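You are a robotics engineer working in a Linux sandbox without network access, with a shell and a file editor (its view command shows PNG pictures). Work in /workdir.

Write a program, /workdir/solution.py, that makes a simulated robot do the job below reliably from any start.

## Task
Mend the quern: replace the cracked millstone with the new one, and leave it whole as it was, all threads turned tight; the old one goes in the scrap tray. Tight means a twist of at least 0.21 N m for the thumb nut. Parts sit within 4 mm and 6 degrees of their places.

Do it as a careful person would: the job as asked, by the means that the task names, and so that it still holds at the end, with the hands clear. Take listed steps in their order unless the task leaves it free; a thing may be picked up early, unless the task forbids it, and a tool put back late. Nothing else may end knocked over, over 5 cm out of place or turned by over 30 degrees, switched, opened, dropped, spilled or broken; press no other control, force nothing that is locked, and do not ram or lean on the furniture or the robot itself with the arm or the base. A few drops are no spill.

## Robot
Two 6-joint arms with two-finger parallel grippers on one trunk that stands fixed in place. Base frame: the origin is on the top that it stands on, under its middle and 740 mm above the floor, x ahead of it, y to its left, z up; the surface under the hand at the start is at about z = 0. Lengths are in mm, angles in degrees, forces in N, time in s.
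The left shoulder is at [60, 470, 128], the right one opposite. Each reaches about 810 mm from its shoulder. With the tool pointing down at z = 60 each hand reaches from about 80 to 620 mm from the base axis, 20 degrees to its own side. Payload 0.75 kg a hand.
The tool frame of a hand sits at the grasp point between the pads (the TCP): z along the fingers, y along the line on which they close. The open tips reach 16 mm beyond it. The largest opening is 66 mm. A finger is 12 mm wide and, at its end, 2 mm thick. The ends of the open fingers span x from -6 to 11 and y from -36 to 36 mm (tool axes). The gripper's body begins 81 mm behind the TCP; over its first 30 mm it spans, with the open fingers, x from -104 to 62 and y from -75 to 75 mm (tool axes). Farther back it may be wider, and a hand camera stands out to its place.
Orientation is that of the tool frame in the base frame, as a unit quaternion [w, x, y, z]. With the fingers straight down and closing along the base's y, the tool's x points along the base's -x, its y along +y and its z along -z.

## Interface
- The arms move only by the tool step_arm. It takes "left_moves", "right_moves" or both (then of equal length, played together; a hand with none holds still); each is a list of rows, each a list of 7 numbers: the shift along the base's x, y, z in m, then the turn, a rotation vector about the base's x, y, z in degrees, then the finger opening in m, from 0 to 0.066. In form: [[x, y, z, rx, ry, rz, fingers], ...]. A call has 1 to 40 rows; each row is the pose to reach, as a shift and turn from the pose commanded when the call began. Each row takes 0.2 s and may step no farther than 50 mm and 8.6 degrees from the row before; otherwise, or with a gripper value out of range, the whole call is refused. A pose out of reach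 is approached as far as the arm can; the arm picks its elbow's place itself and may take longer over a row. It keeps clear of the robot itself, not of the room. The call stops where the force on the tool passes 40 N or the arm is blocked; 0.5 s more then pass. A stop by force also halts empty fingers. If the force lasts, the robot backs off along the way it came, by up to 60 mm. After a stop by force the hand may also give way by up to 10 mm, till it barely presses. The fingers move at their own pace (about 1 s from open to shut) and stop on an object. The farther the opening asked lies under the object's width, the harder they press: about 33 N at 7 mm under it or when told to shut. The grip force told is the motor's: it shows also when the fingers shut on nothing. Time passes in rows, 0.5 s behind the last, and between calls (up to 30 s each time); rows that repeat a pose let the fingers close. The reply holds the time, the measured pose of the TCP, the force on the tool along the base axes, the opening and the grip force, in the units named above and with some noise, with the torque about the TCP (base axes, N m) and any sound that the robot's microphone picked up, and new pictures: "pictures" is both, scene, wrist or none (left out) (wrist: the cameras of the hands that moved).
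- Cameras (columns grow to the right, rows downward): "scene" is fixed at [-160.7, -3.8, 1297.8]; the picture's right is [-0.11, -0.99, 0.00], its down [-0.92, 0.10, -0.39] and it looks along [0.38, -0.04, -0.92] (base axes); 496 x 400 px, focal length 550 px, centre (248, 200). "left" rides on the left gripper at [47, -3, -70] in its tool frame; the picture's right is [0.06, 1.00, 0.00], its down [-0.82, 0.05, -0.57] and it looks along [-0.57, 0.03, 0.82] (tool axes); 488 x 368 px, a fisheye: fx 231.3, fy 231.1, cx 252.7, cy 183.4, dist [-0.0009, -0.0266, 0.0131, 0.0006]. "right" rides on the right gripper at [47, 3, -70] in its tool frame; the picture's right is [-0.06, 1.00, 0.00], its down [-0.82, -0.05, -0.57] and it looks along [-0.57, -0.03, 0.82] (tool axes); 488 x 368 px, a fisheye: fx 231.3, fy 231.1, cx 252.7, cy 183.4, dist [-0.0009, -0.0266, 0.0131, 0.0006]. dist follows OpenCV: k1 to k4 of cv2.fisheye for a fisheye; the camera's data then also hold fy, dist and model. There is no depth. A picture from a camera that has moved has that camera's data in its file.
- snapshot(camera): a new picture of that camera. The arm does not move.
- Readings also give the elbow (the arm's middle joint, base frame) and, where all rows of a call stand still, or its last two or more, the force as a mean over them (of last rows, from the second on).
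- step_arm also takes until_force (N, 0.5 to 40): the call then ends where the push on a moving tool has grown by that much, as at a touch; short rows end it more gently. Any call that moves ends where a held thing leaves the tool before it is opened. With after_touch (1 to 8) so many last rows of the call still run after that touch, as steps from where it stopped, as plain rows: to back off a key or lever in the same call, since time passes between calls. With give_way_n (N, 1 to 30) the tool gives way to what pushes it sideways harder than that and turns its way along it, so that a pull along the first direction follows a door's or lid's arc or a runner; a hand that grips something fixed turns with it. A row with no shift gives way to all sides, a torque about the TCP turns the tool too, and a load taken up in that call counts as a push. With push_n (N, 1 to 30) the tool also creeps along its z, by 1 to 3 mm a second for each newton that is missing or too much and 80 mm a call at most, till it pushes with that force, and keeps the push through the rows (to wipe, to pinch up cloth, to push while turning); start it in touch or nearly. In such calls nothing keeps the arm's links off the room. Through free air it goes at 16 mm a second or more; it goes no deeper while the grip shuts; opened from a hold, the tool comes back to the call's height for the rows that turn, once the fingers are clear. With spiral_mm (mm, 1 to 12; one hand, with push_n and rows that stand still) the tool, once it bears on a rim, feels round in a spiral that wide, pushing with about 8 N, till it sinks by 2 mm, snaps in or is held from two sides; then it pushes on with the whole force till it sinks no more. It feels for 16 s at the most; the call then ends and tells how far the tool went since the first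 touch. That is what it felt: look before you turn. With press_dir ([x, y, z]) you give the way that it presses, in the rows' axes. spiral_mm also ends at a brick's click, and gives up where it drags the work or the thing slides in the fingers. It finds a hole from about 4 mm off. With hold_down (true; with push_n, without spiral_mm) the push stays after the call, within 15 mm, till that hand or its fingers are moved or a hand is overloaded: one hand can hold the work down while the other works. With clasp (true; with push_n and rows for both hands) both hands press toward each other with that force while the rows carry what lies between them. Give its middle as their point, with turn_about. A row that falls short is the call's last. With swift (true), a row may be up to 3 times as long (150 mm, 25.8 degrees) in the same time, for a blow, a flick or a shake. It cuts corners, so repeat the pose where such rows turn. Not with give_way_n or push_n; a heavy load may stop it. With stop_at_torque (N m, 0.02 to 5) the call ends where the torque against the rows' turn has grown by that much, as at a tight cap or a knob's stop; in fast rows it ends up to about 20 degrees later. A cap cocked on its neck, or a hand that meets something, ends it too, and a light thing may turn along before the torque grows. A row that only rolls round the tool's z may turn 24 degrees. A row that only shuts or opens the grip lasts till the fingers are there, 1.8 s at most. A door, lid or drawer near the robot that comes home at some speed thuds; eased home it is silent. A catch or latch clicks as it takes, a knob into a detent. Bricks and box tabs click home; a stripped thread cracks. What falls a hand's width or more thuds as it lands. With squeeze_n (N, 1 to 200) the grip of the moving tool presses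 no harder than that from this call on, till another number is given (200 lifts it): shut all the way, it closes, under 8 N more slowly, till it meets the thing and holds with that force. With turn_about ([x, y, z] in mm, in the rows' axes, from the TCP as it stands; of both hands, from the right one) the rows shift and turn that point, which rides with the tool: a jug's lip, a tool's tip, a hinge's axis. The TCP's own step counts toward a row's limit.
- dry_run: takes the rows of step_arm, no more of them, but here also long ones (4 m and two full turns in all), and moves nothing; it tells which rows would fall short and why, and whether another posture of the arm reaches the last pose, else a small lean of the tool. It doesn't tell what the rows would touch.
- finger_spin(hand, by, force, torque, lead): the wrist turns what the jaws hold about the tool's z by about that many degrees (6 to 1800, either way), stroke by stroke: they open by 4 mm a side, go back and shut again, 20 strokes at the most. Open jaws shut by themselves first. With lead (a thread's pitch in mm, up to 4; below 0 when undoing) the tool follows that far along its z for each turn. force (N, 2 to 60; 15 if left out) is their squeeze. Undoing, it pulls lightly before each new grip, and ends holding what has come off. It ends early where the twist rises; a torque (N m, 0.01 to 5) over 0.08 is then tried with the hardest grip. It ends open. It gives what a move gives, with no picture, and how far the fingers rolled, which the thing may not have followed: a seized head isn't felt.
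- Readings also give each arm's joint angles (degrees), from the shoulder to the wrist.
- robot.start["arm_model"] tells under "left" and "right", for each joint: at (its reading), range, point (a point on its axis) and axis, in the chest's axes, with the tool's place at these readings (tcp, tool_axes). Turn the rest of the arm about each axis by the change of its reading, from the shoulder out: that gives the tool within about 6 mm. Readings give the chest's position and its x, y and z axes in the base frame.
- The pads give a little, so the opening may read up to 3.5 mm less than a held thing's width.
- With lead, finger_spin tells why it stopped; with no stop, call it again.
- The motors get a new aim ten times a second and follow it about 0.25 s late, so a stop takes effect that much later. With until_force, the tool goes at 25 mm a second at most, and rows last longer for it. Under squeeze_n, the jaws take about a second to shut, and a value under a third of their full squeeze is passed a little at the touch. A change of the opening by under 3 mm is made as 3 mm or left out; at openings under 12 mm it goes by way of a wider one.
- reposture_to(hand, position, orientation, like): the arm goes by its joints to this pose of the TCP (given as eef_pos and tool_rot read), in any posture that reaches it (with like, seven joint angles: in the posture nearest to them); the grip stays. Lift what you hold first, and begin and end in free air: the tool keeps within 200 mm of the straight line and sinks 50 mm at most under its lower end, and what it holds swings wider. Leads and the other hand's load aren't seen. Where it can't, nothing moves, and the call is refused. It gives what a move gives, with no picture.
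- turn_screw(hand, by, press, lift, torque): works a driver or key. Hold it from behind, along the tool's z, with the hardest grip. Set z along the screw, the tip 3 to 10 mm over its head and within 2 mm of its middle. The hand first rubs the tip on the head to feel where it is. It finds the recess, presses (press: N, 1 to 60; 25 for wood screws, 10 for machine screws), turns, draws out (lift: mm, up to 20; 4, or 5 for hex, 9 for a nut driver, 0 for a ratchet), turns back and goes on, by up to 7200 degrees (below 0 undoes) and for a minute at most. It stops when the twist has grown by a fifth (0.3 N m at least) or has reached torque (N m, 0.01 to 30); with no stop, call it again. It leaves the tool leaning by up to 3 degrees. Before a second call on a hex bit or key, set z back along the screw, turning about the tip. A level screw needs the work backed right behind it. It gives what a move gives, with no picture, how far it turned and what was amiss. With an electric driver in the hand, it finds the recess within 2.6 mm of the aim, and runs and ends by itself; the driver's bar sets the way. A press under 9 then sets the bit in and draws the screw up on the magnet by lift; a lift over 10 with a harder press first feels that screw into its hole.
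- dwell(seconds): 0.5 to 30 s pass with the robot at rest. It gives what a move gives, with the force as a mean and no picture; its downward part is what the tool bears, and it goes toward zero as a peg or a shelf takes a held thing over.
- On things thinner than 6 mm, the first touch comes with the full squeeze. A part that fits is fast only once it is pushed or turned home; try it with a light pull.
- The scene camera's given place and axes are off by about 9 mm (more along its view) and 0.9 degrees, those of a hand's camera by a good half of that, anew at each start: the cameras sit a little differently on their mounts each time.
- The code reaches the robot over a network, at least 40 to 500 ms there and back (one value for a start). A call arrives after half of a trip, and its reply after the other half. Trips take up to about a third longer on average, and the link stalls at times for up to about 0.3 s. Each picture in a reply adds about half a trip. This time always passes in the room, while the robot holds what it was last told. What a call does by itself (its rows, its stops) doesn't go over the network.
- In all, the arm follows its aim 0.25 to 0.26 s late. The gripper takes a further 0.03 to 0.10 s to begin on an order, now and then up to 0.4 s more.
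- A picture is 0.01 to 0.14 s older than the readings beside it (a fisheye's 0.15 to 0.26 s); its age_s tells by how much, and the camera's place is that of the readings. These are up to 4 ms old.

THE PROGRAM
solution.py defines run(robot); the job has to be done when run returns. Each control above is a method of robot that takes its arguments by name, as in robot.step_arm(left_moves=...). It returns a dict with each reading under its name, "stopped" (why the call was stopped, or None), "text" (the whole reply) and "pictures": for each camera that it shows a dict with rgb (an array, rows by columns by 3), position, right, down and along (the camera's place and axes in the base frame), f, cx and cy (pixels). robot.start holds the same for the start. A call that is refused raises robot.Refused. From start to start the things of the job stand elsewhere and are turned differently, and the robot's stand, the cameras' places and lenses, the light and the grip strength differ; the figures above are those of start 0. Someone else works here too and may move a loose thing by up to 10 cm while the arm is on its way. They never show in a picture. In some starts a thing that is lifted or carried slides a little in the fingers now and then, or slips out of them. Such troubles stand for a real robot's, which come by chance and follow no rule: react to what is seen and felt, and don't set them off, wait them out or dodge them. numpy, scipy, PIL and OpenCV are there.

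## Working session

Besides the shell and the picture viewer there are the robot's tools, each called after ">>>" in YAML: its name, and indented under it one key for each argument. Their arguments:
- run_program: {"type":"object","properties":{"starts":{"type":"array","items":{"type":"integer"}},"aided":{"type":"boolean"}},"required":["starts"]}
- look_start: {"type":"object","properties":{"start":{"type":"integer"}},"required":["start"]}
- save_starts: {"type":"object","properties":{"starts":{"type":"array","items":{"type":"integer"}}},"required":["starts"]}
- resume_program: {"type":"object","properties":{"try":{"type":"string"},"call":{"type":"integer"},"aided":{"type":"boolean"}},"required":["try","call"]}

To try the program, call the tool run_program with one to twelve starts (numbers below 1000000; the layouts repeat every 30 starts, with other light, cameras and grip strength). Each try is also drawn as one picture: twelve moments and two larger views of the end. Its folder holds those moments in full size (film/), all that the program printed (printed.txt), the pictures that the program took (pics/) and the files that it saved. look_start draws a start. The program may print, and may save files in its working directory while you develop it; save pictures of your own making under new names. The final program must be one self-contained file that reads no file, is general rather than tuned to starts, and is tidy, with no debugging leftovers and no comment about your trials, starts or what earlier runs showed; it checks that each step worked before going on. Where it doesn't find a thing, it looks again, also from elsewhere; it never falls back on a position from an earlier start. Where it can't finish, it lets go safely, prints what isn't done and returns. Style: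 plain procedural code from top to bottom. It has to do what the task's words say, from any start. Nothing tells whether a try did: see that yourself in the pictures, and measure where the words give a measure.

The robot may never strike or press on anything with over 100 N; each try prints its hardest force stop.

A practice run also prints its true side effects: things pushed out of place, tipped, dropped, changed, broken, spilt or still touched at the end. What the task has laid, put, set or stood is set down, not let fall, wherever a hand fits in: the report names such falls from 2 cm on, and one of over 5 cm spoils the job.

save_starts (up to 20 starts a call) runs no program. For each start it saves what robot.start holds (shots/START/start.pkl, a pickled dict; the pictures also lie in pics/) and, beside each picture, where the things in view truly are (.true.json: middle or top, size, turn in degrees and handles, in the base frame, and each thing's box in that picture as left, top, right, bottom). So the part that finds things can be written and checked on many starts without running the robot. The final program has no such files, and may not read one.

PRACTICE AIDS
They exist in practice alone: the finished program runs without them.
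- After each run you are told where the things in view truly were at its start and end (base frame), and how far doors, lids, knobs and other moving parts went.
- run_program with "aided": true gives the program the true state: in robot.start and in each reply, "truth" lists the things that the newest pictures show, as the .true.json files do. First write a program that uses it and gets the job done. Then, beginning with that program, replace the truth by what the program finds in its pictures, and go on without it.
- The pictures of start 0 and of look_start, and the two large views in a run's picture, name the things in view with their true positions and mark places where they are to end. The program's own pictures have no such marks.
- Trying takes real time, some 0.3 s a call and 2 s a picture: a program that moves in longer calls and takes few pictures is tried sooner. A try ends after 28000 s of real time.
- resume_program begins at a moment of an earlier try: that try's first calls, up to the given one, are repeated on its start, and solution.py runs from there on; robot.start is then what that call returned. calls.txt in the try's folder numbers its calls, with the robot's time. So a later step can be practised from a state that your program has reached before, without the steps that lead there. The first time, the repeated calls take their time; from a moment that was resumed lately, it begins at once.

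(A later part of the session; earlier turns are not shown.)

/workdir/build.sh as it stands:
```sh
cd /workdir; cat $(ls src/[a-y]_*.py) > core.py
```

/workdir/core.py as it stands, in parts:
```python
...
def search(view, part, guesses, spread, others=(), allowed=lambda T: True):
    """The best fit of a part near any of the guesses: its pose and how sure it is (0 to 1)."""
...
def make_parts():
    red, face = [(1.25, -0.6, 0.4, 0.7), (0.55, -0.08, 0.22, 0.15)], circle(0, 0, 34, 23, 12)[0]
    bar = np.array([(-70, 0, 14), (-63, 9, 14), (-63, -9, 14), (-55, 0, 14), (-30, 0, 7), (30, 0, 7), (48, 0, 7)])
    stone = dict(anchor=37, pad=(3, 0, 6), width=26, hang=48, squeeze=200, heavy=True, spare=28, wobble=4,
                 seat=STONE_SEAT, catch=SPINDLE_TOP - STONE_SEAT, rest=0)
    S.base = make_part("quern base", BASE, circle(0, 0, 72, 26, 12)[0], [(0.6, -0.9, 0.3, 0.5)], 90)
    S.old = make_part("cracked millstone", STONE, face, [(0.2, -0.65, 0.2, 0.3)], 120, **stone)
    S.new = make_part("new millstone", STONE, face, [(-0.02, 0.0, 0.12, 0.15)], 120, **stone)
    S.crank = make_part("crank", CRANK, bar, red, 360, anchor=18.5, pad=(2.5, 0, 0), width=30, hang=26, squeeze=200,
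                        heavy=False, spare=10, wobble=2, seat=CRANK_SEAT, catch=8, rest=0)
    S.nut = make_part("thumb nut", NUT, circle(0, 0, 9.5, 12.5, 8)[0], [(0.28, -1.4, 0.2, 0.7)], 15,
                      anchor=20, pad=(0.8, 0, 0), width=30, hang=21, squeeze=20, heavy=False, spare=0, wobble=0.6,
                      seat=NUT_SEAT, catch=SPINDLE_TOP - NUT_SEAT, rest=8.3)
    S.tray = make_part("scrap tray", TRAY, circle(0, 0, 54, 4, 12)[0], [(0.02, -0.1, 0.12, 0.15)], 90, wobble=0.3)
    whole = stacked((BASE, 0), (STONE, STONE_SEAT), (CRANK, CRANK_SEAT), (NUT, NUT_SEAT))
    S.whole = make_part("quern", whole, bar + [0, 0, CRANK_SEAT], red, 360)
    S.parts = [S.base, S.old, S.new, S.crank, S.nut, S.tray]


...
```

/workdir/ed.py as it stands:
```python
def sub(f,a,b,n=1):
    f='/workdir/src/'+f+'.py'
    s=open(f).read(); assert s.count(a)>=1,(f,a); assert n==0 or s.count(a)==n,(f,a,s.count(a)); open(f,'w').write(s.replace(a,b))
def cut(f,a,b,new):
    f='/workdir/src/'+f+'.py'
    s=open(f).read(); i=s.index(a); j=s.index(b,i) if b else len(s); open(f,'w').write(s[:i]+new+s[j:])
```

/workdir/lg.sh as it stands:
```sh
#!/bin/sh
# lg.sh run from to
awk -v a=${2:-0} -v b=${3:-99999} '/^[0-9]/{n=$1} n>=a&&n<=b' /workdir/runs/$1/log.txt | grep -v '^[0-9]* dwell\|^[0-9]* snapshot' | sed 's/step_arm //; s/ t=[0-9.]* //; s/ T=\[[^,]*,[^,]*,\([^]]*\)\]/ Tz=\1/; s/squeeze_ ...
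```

>>> run_program:
  starts: [30,31,38,47]
  aided: true

```text
start 30: the program ran to its end; ended at 830 s after 528 calls; force stops 0; side effects: none; picture: runs/034_start30/film.png
truly, at the start (base frame, mm): quern base middle [317.0, -12.0, 75.0], turned -48.0 degrees; millstone middle [303.0, 202.0, 40.0], turned 93.0 degrees; quern crank middle [312.0, -6.0, 140.0], turned -48.0 degrees; thumb nut middle [311.0, -5.0, 130.0], turned -48.0 degrees; cracked millstone middle [311.0, -5.0, 94.0], turned -48.0 degrees; scrap top [244.0, -213.0, 15.0], turned -88.0 degrees; scrap tray middle [244.0, -213.0, 22.0], turned -88.0 degrees; quern board middle [308.0, -18.0, 6.0], turned -88.0 degrees; quern leaflet middle [645.0, -22.0, 133.0], turned -77.0 degrees
truly, at the end (base frame, mm): quern base middle [315.0, -14.0, 75.0], turned -48.0 degrees; millstone middle [309.0, -7.0, 94.0], turned -48.0 degrees; quern crank middle [310.0, -8.0, 139.0], turned -48.0 degrees; thumb nut middle [309.0, -7.0, 130.0], turned -160.0 degrees; cracked millstone middle [243.0, -213.0, 44.0], turned 169.0 degrees; scrap top [243.0, -213.0, 15.0], turned -88.0 degrees; scrap tray middle [243.0, -213.0, 22.0], turned -88.0 degrees
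CHECKPOINT 0 71
CHECKPOINT 1 172
CHECKPOINT 2 210
CHECKPOINT 3 256
CHECKPOINT 4 317
CHECKPOINT 5 368
CHECKPOINT 6 523
mended
calls 528 real 1095 cpu 41

start 31: the program ran to its end; ended at 803 s after 536 calls; force stops 0; side effects: none; picture: runs/034_start31/film.png
truly, at the start (base frame, mm): quern base middle [320.0, 42.0, 75.0], turned -73.0 degrees; millstone middle [151.0, 163.0, 40.0], turned 151.0 degrees; quern crank middle [318.0, 49.0, 140.0], turned -73.0 degrees; thumb nut middle [317.0, 51.0, 130.0], turned -73.0 degrees; cracked millstone middle [317.0, 51.0, 94.0], turned -73.0 degrees; scrap top [209.0, -151.0, 15.0], turned -94.0 degrees; scrap tray middle [209.0, -151.0, 22.0], turned -94.0 degrees; quern board middle [293.0, 36.0, 6.0], turned -94.0 degrees; quern leaflet middle [655.0, 30.0, 133.0], turned -87.0 degrees
truly, at the end (base frame, mm): quern base middle [320.0, 45.0, 75.0], turned -72.0 degrees; millstone middle [316.0, 54.0, 94.0], turned -72.0 degrees; quern crank middle [316.0, 52.0, 139.0], turned -72.0 degrees; thumb nut middle [317.0, 54.0, 130.0], turned -13.0 degrees; cracked millstone middle [208.0, -151.0, 44.0], turned -64.0 degrees; scrap top [209.0, -151.0, 15.0], turned -94.0 degrees; scrap tray middle [209.0, -151.0, 22.0], turned -94.0 degrees
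CHECKPOINT 0 74
CHECKPOINT 1 172
CHECKPOINT 2 214
CHECKPOINT 3 265
CHECKPOINT 4 315
CHECKPOINT 5 370
The thumb nut slipped out of the fingers; looking for it.
CHECKPOINT 6 531
mended
calls 536 real 1045 cpu 34

start 38: the program ran to its end; ended at 820 s after 551 calls; force stops 0; side effects: none; picture: runs/034_start38/film.png
truly, at the start (base frame, mm): quern base middle [358.0, 36.0, 75.0], turned -86.0 degrees; millstone middle [195.0, 199.0, 40.0], turned -71.0 degrees; quern crank middle [358.0, 43.0, 140.0], turned -86.0 degrees; thumb nut middle [357.0, 46.0, 130.0], turned -86.0 degrees; cracked millstone middle [357.0, 46.0, 94.0], turned -86.0 degrees; scrap top [269.0, -141.0, 15.0], turned -88.0 degrees; scrap tray middle [269.0, -141.0, 22.0], turned -88.0 degrees; quern board middle [334.0, 54.0, 6.0], turned -88.0 degrees; quern leaflet middle [648.0, 20.0, 133.0], turned -95.0 degrees
truly, at the end (base frame, mm): quern base middle [357.0, 39.0, 75.0], turned -85.0 degrees; millstone middle [356.0, 49.0, 94.0], turned -85.0 degrees; quern crank middle [356.0, 47.0, 139.0], turned -85.0 degrees; thumb nut middle [357.0, 49.0, 130.0], turned 149.0 degrees; cracked millstone middle [268.0, -141.0, 44.0], turned -133.0 degrees; scrap top [269.0, -141.0, 15.0], turned -88.0 degrees; scrap tray middle [269.0, -141.0, 22.0], turned -88.0 degrees
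CHECKPOINT 0 75
CHECKPOINT 1 192
CHECKPOINT 2 235
CHECKPOINT 3 282
CHECKPOINT 4 346
CHECKPOINT 5 408
CHECKPOINT 6 546
mended
calls 551 real 1086 cpu 48

start 47: the program ran to its end; ended at 876 s after 557 calls; force stops 0; side effects: none; picture: runs/034_start47/film.png
truly, at the start (base frame, mm): quern base middle [336.0, 3.0, 75.0], turned -108.0 degrees; millstone middle [147.0, 252.0, 40.0], turned 46.0 degrees; quern crank middle [338.0, 10.0, 140.0], turned -108.0 degrees; thumb nut middle [339.0, 12.0, 130.0], turned -108.0 degrees; cracked millstone middle [339.0, 12.0, 94.0], turned -108.0 degrees; scrap top [251.0, -199.0, 15.0], turned -87.0 degrees; quern board middle [310.0, -2.0, 6.0], turned -87.0 degrees; scrap tray middle [251.0, -199.0, 22.0], turned -87.0 degrees; quern leaflet middle [659.0, -31.0, 133.0], turned -95.0 degrees
truly, at the end (base frame, mm): quern base middle [314.0, 8.0, 75.0], turned -120.0 degrees; millstone middle [318.0, 16.0, 94.0], turned -120.0 degrees; quern crank middle [317.0, 15.0, 139.0], turned -120.0 degrees; thumb nut middle [319.0, 16.0, 130.0], turned 106.0 degrees; cracked millstone middle [250.0, -199.0, 44.0], turned 49.0 degrees; scrap top [251.0, -198.0, 15.0], turned -87.0 degrees; scrap tray middle [251.0, -198.0, 22.0], turned -87.0 degrees
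CHECKPOINT 0 75
CHECKPOINT 1 181
CHECKPOINT 2 219
CHECKPOINT 3 269
CHECKPOINT 4 329
CHECKPOINT 5 381
CHECKPOINT 6 551
mended
calls 557 real 1135 cpu 33
```

```bash
cd /workdir && sh lg.sh 034_start47 0 600 170 | grep "truth quern base\|stroke\|CHECK\|slip_on" | cut -c1-120
```

```text
 truth quern base [336.0, 3.0, 75.0] yaw -108.0 tilt 0
 CHECKPOINT 0 75
 stroke from -0.07315409933245576
 truth quern base [336.0, 3.0, 75.0] yaw -108.0 tilt 0
 stroke from 0.589639667323695
 truth quern base [336.0, 3.0, 75.0] yaw -108.0 tilt 0
 stroke from 2.1191109615609776
 truth quern base [336.0, 3.0, 75.0] yaw -108.0 tilt 0
 stroke from 3.3751115350183483
 truth quern base [336.0, 3.0, 75.0] yaw -108.0 tilt 0
 stroke from 4.46676672784406
 truth quern base [336.0, 3.0, 75.0] yaw -108.0 tilt 0
 stroke from 5.927215093963881
 truth quern base [335.0, 3.0, 75.0] yaw -108.0 tilt 0
 stroke from 7.253501799312147
 truth quern base [335.0, 3.0, 75.0] yaw -108.0 tilt 0
 truth quern base [335.0, 3.0, 75.0] yaw -108.0 tilt 0
 CHECKPOINT 1 181
 truth quern base [335.0, 3.0, 75.0] yaw -108.0 tilt 0
 CHECKPOINT 2 219
 truth quern base [335.0, 3.0, 75.0] yaw -108.0 tilt 0
 CHECKPOINT 3 269
 slip_on 0 False 0.13302418801490035
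 truth quern base [335.0, 3.0, 75.0] yaw -108.0 tilt 0
 truth quern base [335.0, 3.0, 75.0] yaw -108.0 tilt 0
 CHECKPOINT 4 329
 slip_on 0 True -0.6803664889275893
 truth quern base [335.0, 3.0, 75.0] yaw -108.0 tilt 0
 truth quern base [335.0, 3.0, 75.0] yaw -108.0 tilt 0
 CHECKPOINT 5 381
 slip_on 0 True 8.766137175204975
 truth quern base [335.0, 3.0, 75.0] yaw -108.0 tilt 0
 stroke from 8.98494088282871 None None 0.06
 truth quern base [334.0, 5.0, 75.0] yaw -108.0 tilt 0
 stroke from 7.643581551986017 None None 0.04
 truth quern base [330.0, 5.0, 75.0] yaw -110.0 tilt 0
 stroke from 6.351462536643552 None None 0.04
 truth quern base [326.0, 6.0, 75.0] yaw -113.0 tilt 0
 stroke from 4.8384961097972905 None None 0.03
 truth quern base [325.0, 7.0, 75.0] yaw -113.0 tilt 0
 stroke from 3.430002449066478 None None 0.04
 truth quern base [323.0, 7.0, 75.0] yaw -115.0 tilt 0
 stroke from 2.4165169515118805 None None 0.05
 truth quern base [320.0, 7.0, 75.0] yaw -116.0 tilt 0
 stroke from 1.0520435675689157 stopped in row 30 (left hand): the torque grew by the amount asked; the commanded pose i
 truth quern base [314.0, 8.0, 75.0] yaw -120.0 tilt 0
 truth quern base [314.0, 8.0, 75.0] yaw -120.0 tilt 0
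 CHECKPOINT 6 551
```

```bash
cd /workdir && sh lg.sh 034_start47 420 552 175 | grep -v "truth thumb"
```

```text
420 l rows=2 at=[338.9 13.7 163.6] tilt=[-0.1 0.5] j7=-3.1 F=[0.7, -1.7, -2.8] Tz= 0.01 w=29.1/19.0
421 l rows=2 at=[339.4 13.2 162.3] tilt=[-0.2 0.4] j7=-2.7 F=[0.2, 0.2, 0.7] Tz= -0.02 w=29.1/19.4
422 l rows=2 at=[339.3 13.1 159.4] tilt=[0.1 0.7] j7=-3.0 F=[0.9, -0.8, 0.8] Tz= 0.04 w=29.1/19.4
423 l rows=2 at=[338.4 12.3 154.8] tilt=[-0.1 0.5] j7=-3.0 F=[6.7, -11.6, 0.3] Tz= 0.0 w=29.1/18.6
424 l rows=2 at=[338.6 12.1 154. ] tilt=[-0.5 0.2] j7=-2.9 F=[7.7, -11.9, 2.5] Tz= 0.01 w=29.1/18.9
425 l rows=2 at=[338.7 12.3 153.9] tilt=[-0.5 0.2] j7=-2.9 F=[0.6, -2.3, 0.5] Tz= -0.01 w=29.1/18.8
426 l rows=2 at=[338.7 12.3 153.9] tilt=[-0.3 0.4] j7=-2.9 F=[0.4, -2.2, 3.4] Tz= 0.04 w=29.1/19.2
427 l rows=2 at=[338.7 12.3 153.9] tilt=[-0.3 0.4] j7=-2.9 F=[2.4, -3.0, 4.1] Tz= 0.04 w=29.1/18.5
 thumb nut seen 0.82 [338.4 12.6 131.1] yaw 46.3 tilt 0.3 change [ 0.3 -0.2 0. 0. 0. -0. ]
 quern seen 0.92 [338.8 13.5 10.2] yaw -107.7 tilt 0.0
 slip_on 0 True 8.766137175204975
 truth millstone [337.0, 13.0, 94.0] yaw -109.0 tilt 0
 truth quern crank [336.0, 11.0, 140.0] yaw -108.0 tilt 0
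 truth quern base [335.0, 3.0, 75.0] yaw -108.0 tilt 0
430 l rows=2 at=[338.4 12.9 153.6] tilt=[-0.3 0.5] j7=-3.0 F=[0.4, 0.0, 1.0] Tz= -0.01 w=52.1/0.0
431 l rows=10 at=[337.3 13.7 197.5] tilt=[-0. 0.5] j7=-2.5 F=[-3.9, 7.6, -3.3] Tz= 0.02 w=52.1/0.0
 quern seen 0.89 [338.4 14.1 10.3] yaw -107.9 tilt 0.0
 thumb nut seen 0.94 [337.9 13.2 131.2] yaw 46.1 tilt 0.0 change [-0.5 -0.9 0.4 0. -0. -0. ]
434 reposture_tohand=left l rows=0 at=[337.4 13.6 197.7] tilt=[-0.1 0.6] j7=-2.5 F=[-4.0, 7.2, -3.2] Tz= 0.0 w=52.1/0.0
435 l rows=9 at=[337.9 12.3 196.9] tilt=[-0.1 0.7] j7=160.1 F=[1.0, -1.8, 1.9] Tz= 0.01 w=44.2/0.0
436 l rows=11 at=[337.2 13.1 179.9] tilt=[0.4 0.9] j7=159.6 F=[6.0, -9.8, 3.7] Tz= -0.02 w=44.2/0.1
437 l rows=7 at=[337.6 15.6 162.7] tilt=[0.2 0.1] j7=159.5 F=[6.0, -8.4, 2.5] Tz= -0.03 w=44.2/0.1
438 l rows=4 at=[337.8 14.3 155.6] tilt=[-0.1 -0.1] j7=160.0 F=[4.8, -6.1, 2.7] Tz= 0.01 w=44.2/0.1
439 l rows=2 at=[337.5 13.6 149.4] tilt=[ 0.1 -0.1] j7=160.0 F=[4.7, -7.5, 1.2] Tz= -0.04 w=44.2/0.1
440 l rows=2 at=[337.4 13.6 149.5] tilt=[ 0.1 -0.1] j7=160.0 F=[3.2, -4.3, 0.4] Tz= -0.01 w=44.2/0.1
 quern seen 0.81 [338.5 14.1 10.3] yaw -107.7 tilt 0.0
 thumb nut seen 0.88 [338. 13.6 131.5] yaw 46.3 tilt 0.0 change [-0.6 -0.5 0.3 0. -0. 0. ]
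443squeeze_n=20 l rows=2 at=[337.4 13.9 150.3] tilt=[ 0.1 -0.1] j7=160.4 F=[1.6, -3.0, 0.0] Tz= 0.03 w=28.6/18.7
444 l rows=2 at=[337.3 14.1 150.1] tilt=[ 0.1 -0.1] j7=160.4 F=[5.5, -8.3, 0.6] Tz= -0.02 w=28.6/18.7
445stop_at_torque=0.15 l rows=9 at=[337.1 13.2 149.8] tilt=[-0.5 -0.3] j7=0.5 F=[6.8, -11.8, -0.4] Tz= 0.02 w=28.6/18.4
446stop_at_torque=0.15 l rows=9 at=[336. 14.8 149. ] tilt=[-0. -0.] j7=-159.6 F=[4.9, -7.7, 2.0] Tz= 0.06 w=28.3/18.4
 stroke from 8.98494088282871 None None 0.06
 truth quern base [334.0, 5.0, 75.0] yaw -108.0 tilt 0
447 l rows=2 at=[335.8 16. 150.9] tilt=[0.2 0.1] j7=-160.0 F=[-1.5, 2.6, -1.6] Tz= 0.03 w=44.5/0.1
448 l rows=8 at=[336. 15.9 150.5] tilt=[0.1 0. ] j7=-0.7 F=[2.6, -3.3, -0.6] Tz= 0.0 w=44.5/0.1
449 l rows=8 at=[336.8 15.2 150.7] tilt=[-0.1 -0.2] j7=159.5 F=[2.0, -3.8, -0.2] Tz= 0.01 w=44.5/0.2
450 l rows=2 at=[337.1 15.3 152. ] tilt=[ 0. -0.1] j7=159.7 F=[-3.9, 6.6, -1.3] Tz= 0.02 w=44.5/0.1
451 l rows=2 at=[337.6 14.5 151.8] tilt=[-0.2 0.2] j7=159.6 F=[-3.8, 7.0, -1.9] Tz= 0.0 w=44.5/0.0
 quern seen 0.86 [337.3 15.5 10.4] yaw -107.9 tilt 0.0
 thumb nut seen 0.89 [336.9 15.2 130.4] yaw 46.1 tilt 0.0 change [-0.4 -0.4 -1.2 0. -0. 0. ]
454 l rows=2 at=[337.7 14.1 151.7] tilt=[-0.4 -0.1] j7=159.4 F=[4.8, -7.7, 1.5] Tz= 0.03 w=44.5/0.1
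455 l rows=2 at=[338.1 16.1 150.4] tilt=[ 0.1 -0.2] j7=159.2 F=[4.3, -7.5, 1.6] Tz= 0.0 w=44.5/0.0
456 l rows=2 at=[337. 16.2 150.4] tilt=[0.2 0. ] j7=159.2 F=[2.8, -3.4, -0.1] Tz= 0.01 w=44.5/0.0
 quern seen 0.82 [337.4 15.3 10.3] yaw -107.8 tilt 0.0
 thumb nut seen 0.89 [336.9 15. 130.2] yaw 46.2 tilt 0.0 change [-0.5 -0.4 -0.2 0. -0. 0. ]
459squeeze_n=20 l rows=2 at=[336.7 16.3 150.9] tilt=[0.2 0. ] j7=159.1 F=[-0.9, 0.9, -3.2] Tz= 0.03 w=29.1/18.3
460 l rows=2 at=[336.7 16.3 150.9] tilt=[-0.1 0.1] j7=159.2 F=[5.9, -8.5, 4.2] Tz= 0.01 w=29.1/18.3
461stop_at_torque=0.15 l rows=8 at=[334.5 13.8 150.5] tilt=[-0.6 -0.2] j7=0.1 F=[1.8, -2.9, -0.5] Tz= -0.02 w=29.1/17.9
462stop_at_torque=0.15 l rows=8 at=[332.8 15.6 150.1] tilt=[-0. 0.2] j7=-159.7 F=[1.5, -3.7, 0.2] Tz= 0.04 w=29.1/17.6
 stroke from 7.643581551986017 None None 0.04
 truth quern base [330.0, 5.0, 75.0] yaw -110.0 tilt 0
463 l rows=2 at=[332.7 15.9 149.8] tilt=[0. 0.1] j7=-159.8 F=[0.4, -1.6, -1.0] Tz= 0.01 w=44.0/0.1
464 l rows=8 at=[334.3 16.3 151.1] tilt=[-0.1 -0. ] j7=-0.2 F=[1.6, -3.0, -0.8] Tz= 0.0 w=44.0/0.1
465 l rows=8 at=[334. 16.3 152.4] tilt=[-0.1 0.1] j7=159.4 F=[2.5, -3.2, 0.9] Tz= -0.02 w=44.0/0.1
466 l rows=2 at=[336.6 16.7 150.7] tilt=[-0.1 0. ] j7=159.3 F=[-1.7, 1.9, -0.2] Tz= -0.01 w=44.0/0.1
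467 l rows=2 at=[337.2 16.3 148.9] tilt=[-0.1 0. ] j7=159.2 F=[-4.2, 6.4, -2.5] Tz= 0.04 w=44.0/0.0
 quern seen 0.84 [334.3 15.7 10.4] yaw -109.5 tilt 0.0
 thumb nut seen 0.87 [333.9 15.2 129. ] yaw 44.4 tilt 0.0 change [-0.4 -0.5 -1.2 0. -0. 0. ]
470 l rows=2 at=[335.6 15.6 147.7] tilt=[ 0.2 -0.3] j7=158.1 F=[0.1, 0.2, 0.5] Tz= 0.05 w=44.0/0.1
471 l rows=2 at=[333.5 16.7 148. ] tilt=[0.5 0.3] j7=157.9 F=[1.7, -2.8, -0.9] Tz= 0.02 w=44.0/0.0
 quern seen 0.84 [334.4 15.7 10.4] yaw -109.6 tilt 0.0
 thumb nut seen 0.92 [333.8 15.3 128.9] yaw 44.4 tilt 0.0 change [-0.6 -0.4 -0.1 0. -0. 0. ]
474squeeze_n=20 l rows=2 at=[333.4 16.9 148. ] tilt=[0.7 0.3] j7=157.7 F=[-0.3, 1.7, -3.5] Tz= -0.03 w=29.1/17.9
475stop_at_torque=0.15 l rows=8 at=[331.3 13.9 147.8] tilt=[-0.1 0.1] j7=-1.1 F=[2.4, -4.9, 0.6] Tz= 0.03 w=28.3/18.9
476stop_at_torque=0.15 l rows=8 at=[329.3 16.3 147.5] tilt=[0.8 0.5] j7=-159.8 F=[-3.2, 3.4, -2.9] Tz= 0.04 w=28.3/18.6
 stroke from 6.351462536643552 None None 0.04
 truth quern base [326.0, 6.0, 75.0] yaw -113.0 tilt 0
477 l rows=2 at=[329.7 16.3 147.9] tilt=[0.7 0.6] j7=-160.1 F=[-0.6, 1.4, -1.9] Tz= 0.0 w=44.5/0.1
478 l rows=9 at=[331.7 15.6 149.3] tilt=[0.1 0.2] j7=-0.5 F=[3.2, -5.9, 1.4] Tz= 0.0 w=44.5/0.0
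479 l rows=9 at=[331.9 16. 149.4] tilt=[0.2 0.3] j7=159.5 F=[0.5, -1.2, -0.1] Tz= -0.02 w=44.5/0.2
480 l rows=2 at=[333.5 16.8 149.7] tilt=[0.2 0.1] j7=159.5 F=[-0.5, 1.3, -1.7] Tz= -0.01 w=44.5/0.1
 quern seen 0.84 [330.4 16.8 10.5] yaw -111.9 tilt 0.0
 thumb nut seen 0.93 [330. 16.2 127.9] yaw 42.1 tilt 0.0 change [-0.4 -0.5 -1.2 0. -0. 0. ]
483 l rows=2 at=[332.9 17.8 149.1] tilt=[0.1 0.1] j7=157.8 F=[5.6, -8.3, 1.9] Tz= -0.04 w=44.5/0.1
484 l rows=2 at=[330.4 17. 148.5] tilt=[-0. -0.] j7=157.2 F=[3.2, -3.5, -0.9] Tz= 0.01 w=44.5/0.0
 quern seen 0.79 [330.3 17. 10.4] yaw -112.0 tilt 0.0
 thumb nut seen 0.96 [329.8 16.7 127.4] yaw 42.0 tilt 0.0 change [-0.4 -0.3 -0.3 0. -0. -0. ]
487squeeze_n=20 l rows=2 at=[329.6 16.7 149.1] tilt=[-0. -0.] j7=157.0 F=[4.1, -6.3, -0.1] Tz= 0.0 w=29.1/18.7
488stop_at_torque=0.15 l rows=8 at=[328.9 15.2 148.8] tilt=[-0.3 -0.2] j7=-1.4 F=[1.2, -1.9, -1.9] Tz= 0.02 w=29.1/18.4
489stop_at_torque=0.15 l rows=8 at=[327.9 16.4 148.3] tilt=[0.1 0. ] j7=-159.8 F=[1.2, -3.0, 0.3] Tz= 0.03 w=29.1/18.2
 stroke from 4.8384961097972905 None None 0.03
 truth quern base [325.0, 7.0, 75.0] yaw -113.0 tilt 0
490 l rows=2 at=[328.2 15.7 148.6] tilt=[-0. -0.] j7=-160.1 F=[3.3, -4.8, 1.1] Tz= 0.01 w=44.2/0.1
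491 l rows=9 at=[328.1 15.6 150.3] tilt=[-0.2 -0.3] j7=-0.5 F=[3.7, -6.0, 1.2] Tz= 0.0 w=44.2/0.0
492 l rows=9 at=[327.9 16. 150.4] tilt=[-0.1 -0.1] j7=159.3 F=[2.7, -3.8, -0.1] Tz= -0.01 w=44.2/0.0
493 l rows=2 at=[327.8 16.4 146.8] tilt=[0.1 0.1] j7=159.4 F=[3.9, -7.6, 1.9] Tz= -0.01 w=44.2/0.2
494 l rows=2 at=[329.7 17.7 146. ] tilt=[0.2 0. ] j7=159.4 F=[2.3, -3.9, 0.9] Tz= 0.0 w=44.2/0.2
495 l rows=2 at=[330.8 18.9 149.6] tilt=[-0.1 0.3] j7=158.6 F=[-1.2, 1.2, -2.3] Tz= 0.03 w=44.2/0.1
496 l rows=2 at=[331. 18.5 149.7] tilt=[-0.2 0.3] j7=158.7 F=[1.4, -2.2, 0.4] Tz= 0.01 w=44.2/0.1
497 l rows=2 at=[330.9 17.2 148. ] tilt=[-0.1 -0.3] j7=158.8 F=[3.2, -4.2, 1.8] Tz= 0.03 w=44.2/0.0
 quern seen 0.81 [328.7 17.1 10.6] yaw -112.8 tilt 0.0
 thumb nut seen 0.95 [328.3 16.6 126.5] yaw 41.2 tilt 0.0 change [-0.3 -0.6 -1.1 0. -0. 0. ]
500 l rows=2 at=[327.8 16.7 144.9] tilt=[ 0.1 -0.2] j7=158.9 F=[3.9, -7.3, 2.0] Tz= -0.01 w=44.2/0.0
501 l rows=2 at=[325.9 17.8 144.7] tilt=[0.5 0.4] j7=158.4 F=[-0.7, 1.5, -2.5] Tz= 0.04 w=44.2/0.0
502 l rows=2 at=[327. 16.4 147.1] tilt=[0. 0.] j7=158.4 F=[0.6, -1.2, -1.8] Tz= 0.04 w=44.2/0.0
503 l rows=2 at=[328.1 17. 147.7] tilt=[-0.1 -0.1] j7=158.3 F=[4.5, -6.3, 1.8] Tz= 0.02 w=44.2/0.0
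 quern seen 0.82 [328.9 17. 10.5] yaw -112.8 tilt 0.0
 thumb nut seen 0.94 [328.4 16.6 126.2] yaw 41.2 tilt 0.0 change [-0.5 -0.5 -0.3 0. -0. 0. ]
506squeeze_n=20 l rows=2 at=[328.4 17. 148.2] tilt=[-0.1 -0.1] j7=158.3 F=[3.0, -6.4, -0.1] Tz= -0.02 w=28.8/17.8
507stop_at_torque=0.15 l rows=8 at=[327.3 15.2 147.9] tilt=[-0.6 -0. ] j7=-0.6 F=[2.6, -7.7, -0.5] Tz= 0.04 w=28.6/17.6
508stop_at_torque=0.15 l rows=8 at=[325.8 17.2 147.6] tilt=[0. 0.1] j7=-160.0 F=[0.2, -1.7, -0.3] Tz= 0.04 w=28.6/16.9
 stroke from 3.430002449066478 None None 0.04
 truth quern base [323.0, 7.0, 75.0] yaw -115.0 tilt 0
509 l rows=2 at=[328. 18.2 147.7] tilt=[0. 0.1] j7=-160.3 F=[-0.3, 1.4, -1.2] Tz= 0.03 w=44.5/0.0
510 l rows=9 at=[328.9 18.3 148.6] tilt=[-0. -0.2] j7=-0.6 F=[0.0, -0.3, -0.7] Tz= 0.0 w=44.5/0.2
511 l rows=9 at=[329.5 17.6 150.1] tilt=[-0.3 -0.3] j7=159.6 F=[3.0, -4.4, 1.1] Tz= 0.01 w=44.5/0.1
512 l rows=2 at=[329.3 18.2 147.7] tilt=[-0.1 -0.3] j7=159.9 F=[0.5, 0.3, 0.8] Tz= 0.01 w=44.5/0.1
513 l rows=2 at=[328.2 17.6 144.7] tilt=[0. 0.2] j7=159.9 F=[-1.9, 3.6, 0.2] Tz= 0.03 w=44.5/0.1
514 l rows=2 at=[328.1 17.6 144.5] tilt=[0.1 0.3] j7=159.5 F=[0.9, 0.6, 1.1] Tz= 0.02 w=44.5/0.1
515 l rows=2 at=[327.8 18. 144.9] tilt=[0.2 0.3] j7=159.5 F=[1.7, -2.4, -0.2] Tz= -0.01 w=44.5/0.0
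 quern seen 0.80 [327.1 17.4 10.5] yaw -113.9 tilt 0.0
 thumb nut seen 0.86 [326.7 17. 125.3] yaw 40.1 tilt 0.0 change [-0.4 -0.5 -0.8 0. -0. 0. ]
518 l rows=2 at=[327.8 18.2 145.9] tilt=[ 0.3 -0.1] j7=159.0 F=[-0.3, 0.5, -1.9] Tz= 0.02 w=44.5/0.0
519 l rows=2 at=[326.5 16.9 146.3] tilt=[ 0.2 -0.1] j7=159.0 F=[0.9, 0.1, -1.7] Tz= 0.01 w=44.5/0.1
 quern seen 0.82 [327.2 17.2 10.4] yaw -113.9 tilt 0.0
 thumb nut seen 0.94 [326.5 16.8 125. ] yaw 40.1 tilt 0.0 change [-0.6 -0.5 -0.2 0. -0. 0. ]
522 l rows=2 at=[326.6 16.8 146.9] tilt=[ 0.1 -0.1] j7=158.6 F=[-1.7, 2.2, -4.2] Tz= -0.03 w=28.8/32.9
523stop_at_torque=0.15 l rows=32 at=[324.5 15.4 146.4] tilt=[-0. 0.] j7=-0.4 F=[2.2, -4.5, 0.2] Tz= 0.05 w=28.8/32.9
524stop_at_torque=0.15 l rows=32 at=[323.6 16.4 145.8] tilt=[0.3 0.2] j7=-159.5 F=[-1.5, 0.8, -0.1] Tz= 0.05 w=28.8/33.3
 stroke from 2.4165169515118805 None None 0.05
 truth quern base [320.0, 7.0, 75.0] yaw -116.0 tilt 0
525 l rows=2 at=[323.8 16.4 146.2] tilt=[0.3 0.2] j7=-160.2 F=[-0.9, 0.6, -1.8] Tz= 0.0 w=43.7/0.1
526 l rows=9 at=[324.1 16.1 148.1] tilt=[0.1 0.1] j7=-0.3 F=[1.1, -3.0, 0.0] Tz= -0.02 w=43.7/0.1
527 l rows=9 at=[324.3 16.3 148.7] tilt=[ 0.2 -0.1] j7=159.8 F=[-1.5, 2.0, -2.5] Tz= 0.0 w=43.7/0.0
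528 l rows=2 at=[326.6 16.3 148.4] tilt=[-0.3 0.1] j7=159.5 F=[3.0, -5.5, 2.0] Tz= 0.03 w=43.7/0.0
529 l rows=2 at=[326.6 16.8 146.1] tilt=[-0. 0.2] j7=159.6 F=[2.0, -3.6, 1.1] Tz= -0.03 w=43.7/0.1
 quern seen 0.80 [324. 17.2 10.5] yaw -115.6 tilt 0.0
 thumb nut seen 0.85 [323.7 16.6 123.8] yaw 38.3 tilt 0.0 change [-0.3 -0.6 -1.2 0. -0. 0. ]
532 l rows=2 at=[325. 17.5 138.4] tilt=[0.5 0.1] j7=158.3 F=[4.3, -7.6, 1.3] Tz= 0.01 w=43.7/0.0
533 l rows=3 at=[323.9 17.8 140.4] tilt=[0.3 0.2] j7=158.1 F=[3.7, -5.2, 1.4] Tz= 0.0 w=43.7/0.0
534 l rows=2 at=[323.1 17.8 143.6] tilt=[0.2 0. ] j7=157.9 F=[2.8, -3.9, -0.3] Tz= 0.0 w=43.7/0.1
 quern seen 0.81 [324.2 17. 10.3] yaw -115.7 tilt 0.0
 thumb nut seen 0.83 [323.8 16.6 123.6] yaw 38.3 tilt 0.0 change [-0.4 -0.4 -0.1 0. -0. 0. ]
537 l rows=2 at=[323.4 17.9 144.5] tilt=[ 0. -0.1] j7=157.9 F=[2.9, -4.3, 0.2] Tz= 0.03 w=28.6/33.2
538stop_at_torque=0.15 l rows=32 at=[319.7 14.8 144.3] tilt=[-0.5 -0.1] j7=-1.0 F=[4.1, -8.1, -0.1] Tz= 0.03 w=28.3/33.1
539stop_at_torque=0.15 l rows=32 at=[317.9 17. 143.6] tilt=[0.1 0.3] j7=-145.3 F=[-0.8, 2.9, 0.0] Tz= -0.22 w=28.0/33.6 STOPPED stopped in row 30 (left hand): the torque grew 
540 l rows=1 at=[317.9 16.9 143.6] tilt=[0.1 0.3] j7=-145.0 F=[-0.7, 1.0, 0.2] Tz= -0.01 w=28.0/32.9
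541 l rows=1 at=[318. 16.9 143.6] tilt=[0.1 0.3] j7=-145.2 F=[0.9, -2.9, 1.4] Tz= 0.19 w=28.0/33.5
542 l rows=1 at=[318. 17. 143.6] tilt=[0.1 0.2] j7=-146.3 F=[-1.9, 3.8, 0.9] Tz= 0.27 w=28.0/32.6
543 l rows=1 at=[318. 17. 143.6] tilt=[0.2 0.3] j7=-147.8 F=[-0.6, -1.0, -0.1] Tz= 0.31 w=28.0/32.5
544 l rows=1 at=[318. 17. 143.6] tilt=[0.1 0.3] j7=-149.1 F=[-0.7, 0.4, -0.3] Tz= 0.35 w=28.0/33.0
545 l rows=1 at=[318.1 17. 143.5] tilt=[0.1 0.3] j7=-150.2 F=[-1.1, 1.6, 1.3] Tz= 0.34 w=28.0/33.2
546 l rows=1 at=[318.1 17. 143.6] tilt=[0.1 0.2] j7=-151.6 F=[-1.0, 0.8, 0.6] Tz= 0.43 w=28.0/32.4
 stroke from 1.0520435675689157 stopped in row 30 (left hand): the torque grew by the amount asked; the commanded pose is now the measured one True 0.43
 truth quern base [314.0, 8.0, 75.0] yaw -120.0 tilt 0
547 l rows=2 at=[318.3 17.1 143.6] tilt=[0.2 0.1] j7=-153.9 F=[-0.4, -0.3, -0.5] Tz= 0.0 w=44.2/0.0
548 l rows=3 at=[317.3 17. 167. ] tilt=[-0.2 0.3] j7=-154.2 F=[-2.5, 6.5, -2.7] Tz= 0.01 w=44.2/0.0
549 reposture_tohand=left l rows=0 at=[316.9 17.4 164.2] tilt=[0.3 0.5] j7=-155.8 F=[-3.8, 4.4, -2.0] Tz= 0.03 w=44.2/0.1
 quern seen 0.90 [318.9 17.2 10.5] yaw -118.7 tilt 0.1
 thumb nut seen 0.86 [318.6 17. 122.4] yaw 35.3 tilt 0.0 change [-0.3 -0.2 -1.3 0. -0. -0. ]
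 truth quern base [314.0, 8.0, 75.0] yaw -120.0 tilt 0
 truth millstone [318.0, 16.0, 94.0] yaw -120.0 tilt 0
 truth cracked millstone [250.0, -199.0, 44.0] yaw 49.0 tilt 0
 truth quern crank [317.0, 15.0, 139.0] yaw -120.0 tilt 0
 truth scrap tray [251.0, -198.0, 22.0] yaw -87.0 tilt 0
 CHECKPOINT 6 551
 mended
552 l rows=2 at=[317. 17.7 162.7] tilt=[0.6 0.7] j7=-155.8 F=[-3.1, 6.1, -1.4] Tz= 0.02 w=52.1/0.2
```

```bash
cd /workdir && cat > drift.py <<'E'
import glob,re,sys,numpy as np
for f in sorted(glob.glob('runs/*/log.txt')):
    if f[5:8] < sys.argv[1]: continue
    out=[];last=None;first=None;cks=[]
    for l in open(f):
        m=re.search(r'truth quern base \[(.*?), (.*?), .*yaw (\S+)',l)
        if m:
            last=np.array([float(x) for x in m.groups()]); first=last if first is None else first
        if 'CHECKPOINT' in l and last is not None:
            cks.append((l.split()[1],last))
    if cks:
        p=first;s=''
        for k,c in cks:
            d=c-p;p=c
            if k!='0': s+=f' {k}:{np.hypot(*d[:2]):4.0f}/{d[2]:3.0f}'
        d=last-first
        print(f[5:-8].ljust(14),f'total {np.hypot(*d[:2]):4.0f} {d[2]:4.0f} |',s)
E
python3 drift.py 015
```

```text
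015_start0     total    0    0 |  unscrewed:   0/  0 nut:   0/  0 crank:   0/  0
016_start0     total    0    0 |  old:   0/  0 new:   0/  0 hover:   0/  0 stone:   0/  0 crank_over:   0/  0 crank_hover:   0/  0
017_start0     total    4   -7 |  crank_on:   0/  0 nut_over:   0/  0 nut_on:   0/  0 s0:   0/  0 s1:   0/  0 s2:   0/  0 s3:   6/  1 s4:   0/  0 s5:   0/  0 s6:   0/  0 s7:  11/ -7 final:   1/  0
018_start1     total    3   -1 |  1:   1/  0 2:   0/  0 3:   1/  0 4:   0/  0 5:   0/  0 6:   2/ -1
018_start5     total    5    4 |  1:   5/  4
021_start10    total   11   -4 |  1:   4/ -1 2:   0/  0 3:   1/  0 4:   1/  0 5:   0/  0 6:   7/ -3
021_start11    total    7   -3 |  1:   2/ -1 2:   0/  0 3:   2/  0 4:   1/  0 5:   0/  0 6:   4/ -2
021_start14    total    0    0 | 
021_start18    total    6    4 |  1:   6/  4 2:   0/  0
021_start35    total    1    0 | 
021_start4     total  138  -10 |  1:   2/  1 2:   0/  0 3: 139/-11
028_start14    total    3    1 |  1:   3/  1 2:   0/  0
028_start15    total    9    0 |  1:   2/  1 2:   0/  0 3:   1/  0 4:   1/  0 5:   0/  0 6:   8/ -1
028_start18    total    7    1 |  1:   2/  1 2:   0/  0 3:   1/  0 4:   0/  0 5:   0/  0 6:   6/  0
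028_start4     total    6    3 |  1:   6/  3 2:   0/  0
029_start14    total    3    0 |  3:   0/  0 4:   2/  0 5:   0/  0 6:   1/  0
031_start35    total    1    1 |  1:   0/  1 2:   0/  0 3:   1/  0
031_start36    total    1    0 |  1:   0/  0 2:   0/  0 3:   0/  0 4:   0/  0 5:   0/  0 6:   1/  0
031_start37    total    4    2 |  1:   4/  2 2:   0/  0 3:   3/  0 4:   1/  0 5:   0/  0 6:   3/  0
031_start42    total    1    1 |  1:   1/  1 2:   0/  0 3:   0/  0
031_start43    total    4   -1 |  1:   1/  0 2:   0/  0 3:   1/  0 4:   0/  0 5:   0/  0 6:   3/ -1
031_start49    total    2    1 |  1:   0/  0 2:   0/  0 3:   1/  0 4:   0/  0 5:   0/  0 6:   1/  1
032_start35    total    4   -1 |  4:   0/  0 5:   0/  0 6:   4/ -1
033_start42    total    9   -3 |  4:   0/  0 5:   0/  0 6:   9/ -3
034_start30    total    3    0 |  1:   0/  0 2:   0/  0 3:   2/  0 4:   0/  0 5:   0/  0 6:   1/  0
034_start31    total    3    1 |  1:   1/  0 2:   0/  0 3:   0/  0 4:   0/  0 5:   0/  0 6:   2/  1
034_start38    total    3    1 |  1:   0/  0 2:   0/  0 3:   1/  0 4:   0/  0 5:   0/  0 6:   4/  1
034_start47    total   23  -12 |  1:   1/  0 2:   0/  0 3:   0/  0 4:   0/  0 5:   0/  0 6:  22/-12
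```

```bash
cd /workdir && python3 - <<'E'
from ed import *
sub('f_parts','pad=(0.8, 0, 0)','pad=(0.3, 0, 0)')
E
sh build.sh
```

```text
(no output)
```

>>> run_program:
  starts: [32,33,39,40,41,46]
  aided: true

```text
start 32: the program crashed; ended at 622 s after 324 calls; force stops 0; side effects: none; picture: runs/035_start32/film.png
truly, at the start (base frame, mm): quern base middle [306.0, 53.0, 75.0], turned -107.0 degrees; millstone middle [319.0, 292.0, 40.0], turned -125.0 degrees; quern crank middle [308.0, 60.0, 140.0], turned -107.0 degrees; thumb nut middle [309.0, 62.0, 130.0], turned -107.0 degrees; cracked millstone middle [309.0, 62.0, 94.0], turned -107.0 degrees; scrap top [251.0, -140.0, 15.0], turned -94.0 degrees; quern board middle [335.0, 47.0, 6.0], turned -94.0 degrees; scrap tray middle [251.0, -140.0, 22.0], turned -94.0 degrees; quern leaflet middle [631.0, -14.0, 133.0], turned -90.0 degrees
truly, at the end (base frame, mm): quern base middle [305.0, 54.0, 75.0], turned -108.0 degrees; millstone middle [319.0, 292.0, 40.0], turned -125.0 degrees; quern crank middle [399.0, 197.0, 36.0], turned 0.0 degrees; thumb nut middle [242.0, 228.0, 18.0], turned 104.0 degrees; cracked millstone middle [249.0, -151.0, 44.0], turned 41.0 degrees; scrap top [251.0, -140.0, 15.0], turned -94.0 degrees; quern board middle [335.0, 48.0, 6.0], turned -94.0 degrees; scrap tray middle [251.0, -140.0, 22.0], turned -94.0 degrees; quern leaflet middle [631.0, -14.0, 133.0], turned -90.0 degrees
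CHECKPOINT 0 72
CHECKPOINT 1 183
CHECKPOINT 2 221
CHECKPOINT 3 274
calls 324 real 653 cpu 40
Traceback (most recent call last):
  File "solution.py", line 3, in run
    def run(robot): devrun(robot)
                    ~~~~~~^^^^^^^
  File "/workdir/hx.py", line 88, in devrun
    action(); tr(*ALL); save(str(k + 1))
    ~~~~~~^^
  File "/workdir/core.py", line 1460, in fit_new_stone
    shift(nearest_arm(S.new), S.new, lambda: seat_of(S.new), mount)
    ~~~~~^^^^^^^^^^^^^^^^^^^^^^^^^^^^^^^^^^^^^^^^^^^^^^^^^^^^^^^^^^
  File "/workdir/core.py", line 1390, in shift
    if not pick(arm, part, place):
           ~~~~^^^^^^^^^^^^^^^^^^
  File "/workdir/core.py", line 1084, in pick
    raise Stuck(f"the {part.name} could not be gripped")
core.Stuck: the new millstone could not be gripped

start 33: the program ran to its end; ended at 949 s after 529 calls; force stops 0; side effects: none; picture: runs/035_start33/film.png
truly, at the start (base frame, mm): quern base middle [300.0, 34.0, 75.0], turned -96.0 degrees; millstone middle [317.0, 202.0, 40.0], turned 141.0 degrees; quern crank middle [300.0, 41.0, 140.0], turned -96.0 degrees; thumb nut middle [301.0, 43.0, 130.0], turned -96.0 degrees; cracked millstone middle [301.0, 43.0, 94.0], turned -96.0 degrees; scrap top [250.0, -147.0, 15.0], turned -94.0 degrees; scrap tray middle [250.0, -147.0, 22.0], turned -94.0 degrees; quern board middle [334.0, 41.0, 6.0], turned -94.0 degrees; quern leaflet middle [651.0, -42.0, 133.0], turned -92.0 degrees
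truly, at the end (base frame, mm): quern base middle [300.0, 39.0, 75.0], turned -94.0 degrees; millstone middle [300.0, 48.0, 94.0], turned -93.0 degrees; quern crank middle [300.0, 46.0, 139.0], turned -93.0 degrees; thumb nut middle [301.0, 48.0, 130.0], turned 162.0 degrees; cracked millstone middle [250.0, -148.0, 44.0], turned -109.0 degrees; scrap top [250.0, -146.0, 15.0], turned -94.0 degrees; scrap tray middle [250.0, -146.0, 22.0], turned -94.0 degrees
CHECKPOINT 0 72
CHECKPOINT 1 182
CHECKPOINT 2 217
CHECKPOINT 3 268
CHECKPOINT 4 337
CHECKPOINT 5 384
CHECKPOINT 6 524
mended
calls 529 real 1062 cpu 32

start 39: the program ran to its end; ended at 820 s after 560 calls; force stops 0; side effects: none; picture: runs/035_start39/film.png
truly, at the start (base frame, mm): quern base middle [324.0, 20.0, 75.0], turned -82.0 degrees; millstone middle [184.0, 237.0, 40.0], turned 41.0 degrees; quern crank middle [323.0, 27.0, 140.0], turned -82.0 degrees; thumb nut middle [323.0, 29.0, 130.0], turned -82.0 degrees; cracked millstone middle [323.0, 29.0, 94.0], turned -82.0 degrees; scrap top [254.0, -211.0, 15.0], turned -88.0 degrees; scrap tray middle [254.0, -211.0, 22.0], turned -88.0 degrees; quern board middle [316.0, -16.0, 6.0], turned -88.0 degrees; quern leaflet middle [665.0, 66.0, 133.0], turned -89.0 degrees
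truly, at the end (base frame, mm): quern base middle [322.0, 26.0, 75.0], turned -81.0 degrees; millstone middle [321.0, 36.0, 94.0], turned -82.0 degrees; quern crank middle [321.0, 35.0, 139.0], turned -82.0 degrees; thumb nut middle [321.0, 36.0, 130.0], turned 136.0 degrees; cracked millstone middle [254.0, -214.0, 44.0], turned 109.0 degrees; scrap top [254.0, -211.0, 15.0], turned -88.0 degrees; scrap tray middle [254.0, -211.0, 22.0], turned -88.0 degrees
CHECKPOINT 0 76
CHECKPOINT 1 187
CHECKPOINT 2 225
CHECKPOINT 3 275
CHECKPOINT 4 328
CHECKPOINT 5 378
CHECKPOINT 6 555
mended
calls 560 real 1017 cpu 38

start 40: the program ran to its end; ended at 823 s after 568 calls; force stops 0; side effects: none; picture: runs/035_start40/film.png
truly, at the start (base frame, mm): quern base middle [293.0, 71.0, 75.0], turned -107.0 degrees; millstone middle [275.0, 271.0, 40.0], turned 146.0 degrees; quern crank middle [295.0, 78.0, 140.0], turned -107.0 degrees; thumb nut middle [295.0, 81.0, 130.0], turned -107.0 degrees; cracked millstone middle [295.0, 81.0, 94.0], turned -107.0 degrees; scrap top [263.0, -139.0, 15.0], turned -79.0 degrees; scrap tray middle [263.0, -139.0, 22.0], turned -79.0 degrees; quern board middle [294.0, 64.0, 6.0], turned -79.0 degrees; quern leaflet middle [636.0, 36.0, 133.0], turned -84.0 degrees
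truly, at the end (base frame, mm): quern base middle [290.0, 72.0, 75.0], turned -108.0 degrees; millstone middle [292.0, 82.0, 94.0], turned -108.0 degrees; quern crank middle [292.0, 80.0, 139.0], turned -108.0 degrees; thumb nut middle [293.0, 81.0, 130.0], turned -155.0 degrees; cracked millstone middle [264.0, -140.0, 44.0], turned -95.0 degrees; scrap top [263.0, -138.0, 15.0], turned -79.0 degrees; scrap tray middle [263.0, -138.0, 22.0], turned -79.0 degrees; quern board middle [294.0, 65.0, 6.0], turned -79.0 degrees
CHECKPOINT 0 71
The thumb nut slipped out of the fingers; looking for it.
The thumb nut slipped out of the fingers; looking for it.
The thumb nut slipped out of the fingers; looking for it.
CHECKPOINT 1 233
CHECKPOINT 2 273
CHECKPOINT 3 325
CHECKPOINT 4 381
CHECKPOINT 5 430
CHECKPOINT 6 563
mended
calls 568 real 1056 cpu 38

start 41: the program ran to its end; ended at 976 s after 519 calls; force stops 0; side effects: none; picture: runs/035_start41/film.png
truly, at the start (base frame, mm): quern base middle [288.0, -32.0, 75.0], turned -83.0 degrees; millstone middle [203.0, 223.0, 40.0], turned 103.0 degrees; quern crank middle [287.0, -25.0, 140.0], turned -83.0 degrees; thumb nut middle [287.0, -22.0, 130.0], turned -83.0 degrees; cracked millstone middle [287.0, -22.0, 94.0], turned -83.0 degrees; scrap top [258.0, -212.0, 15.0], turned -90.0 degrees; scrap tray middle [258.0, -212.0, 22.0], turned -90.0 degrees; quern board middle [329.0, -19.0, 6.0], turned -90.0 degrees; quern leaflet middle [656.0, -34.0, 133.0], turned -97.0 degrees
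truly, at the end (base frame, mm): quern base middle [289.0, -39.0, 75.0], turned -87.0 degrees; millstone middle [288.0, -29.0, 94.0], turned -86.0 degrees; quern crank middle [288.0, -32.0, 139.0], turned -87.0 degrees; thumb nut middle [288.0, -29.0, 130.0], turned 157.0 degrees; cracked millstone middle [257.0, -213.0, 44.0], turned -104.0 degrees; scrap top [258.0, -212.0, 15.0], turned -90.0 degrees; scrap tray middle [258.0, -212.0, 22.0], turned -90.0 degrees
CHECKPOINT 0 71
CHECKPOINT 1 176
CHECKPOINT 2 212
CHECKPOINT 3 257
CHECKPOINT 4 313
CHECKPOINT 5 366
CHECKPOINT 6 514
mended
calls 519 real 1108 cpu 28

start 46: the program ran to its end; ended at 778 s after 527 calls; force stops 0; side effects: none; picture: runs/035_start46/film.png
truly, at the start (base frame, mm): quern base middle [296.0, 56.0, 75.0], turned -78.0 degrees; millstone middle [254.0, 285.0, 40.0], turned -81.0 degrees; quern crank middle [295.0, 63.0, 140.0], turned -78.0 degrees; thumb nut middle [294.0, 65.0, 130.0], turned -78.0 degrees; cracked millstone middle [294.0, 65.0, 94.0], turned -78.0 degrees; scrap top [269.0, -150.0, 15.0], turned -87.0 degrees; quern board middle [328.0, 46.0, 6.0], turned -87.0 degrees; scrap tray middle [269.0, -150.0, 22.0], turned -87.0 degrees; quern leaflet middle [624.0, -31.0, 133.0], turned -92.0 degrees
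truly, at the end (base frame, mm): quern base middle [295.0, 56.0, 75.0], turned -78.0 degrees; millstone middle [293.0, 65.0, 94.0], turned -78.0 degrees; quern crank middle [293.0, 64.0, 139.0], turned -79.0 degrees; thumb nut middle [293.0, 65.0, 130.0], turned 166.0 degrees; cracked millstone middle [269.0, -150.0, 44.0], turned -87.0 degrees; scrap top [268.0, -150.0, 15.0], turned -87.0 degrees; scrap tray middle [268.0, -150.0, 22.0], turned -87.0 degrees
CHECKPOINT 0 74
CHECKPOINT 1 185
CHECKPOINT 2 218
CHECKPOINT 3 267
CHECKPOINT 4 325
CHECKPOINT 5 380
CHECKPOINT 6 522
mended
calls 527 real 914 cpu 30
```

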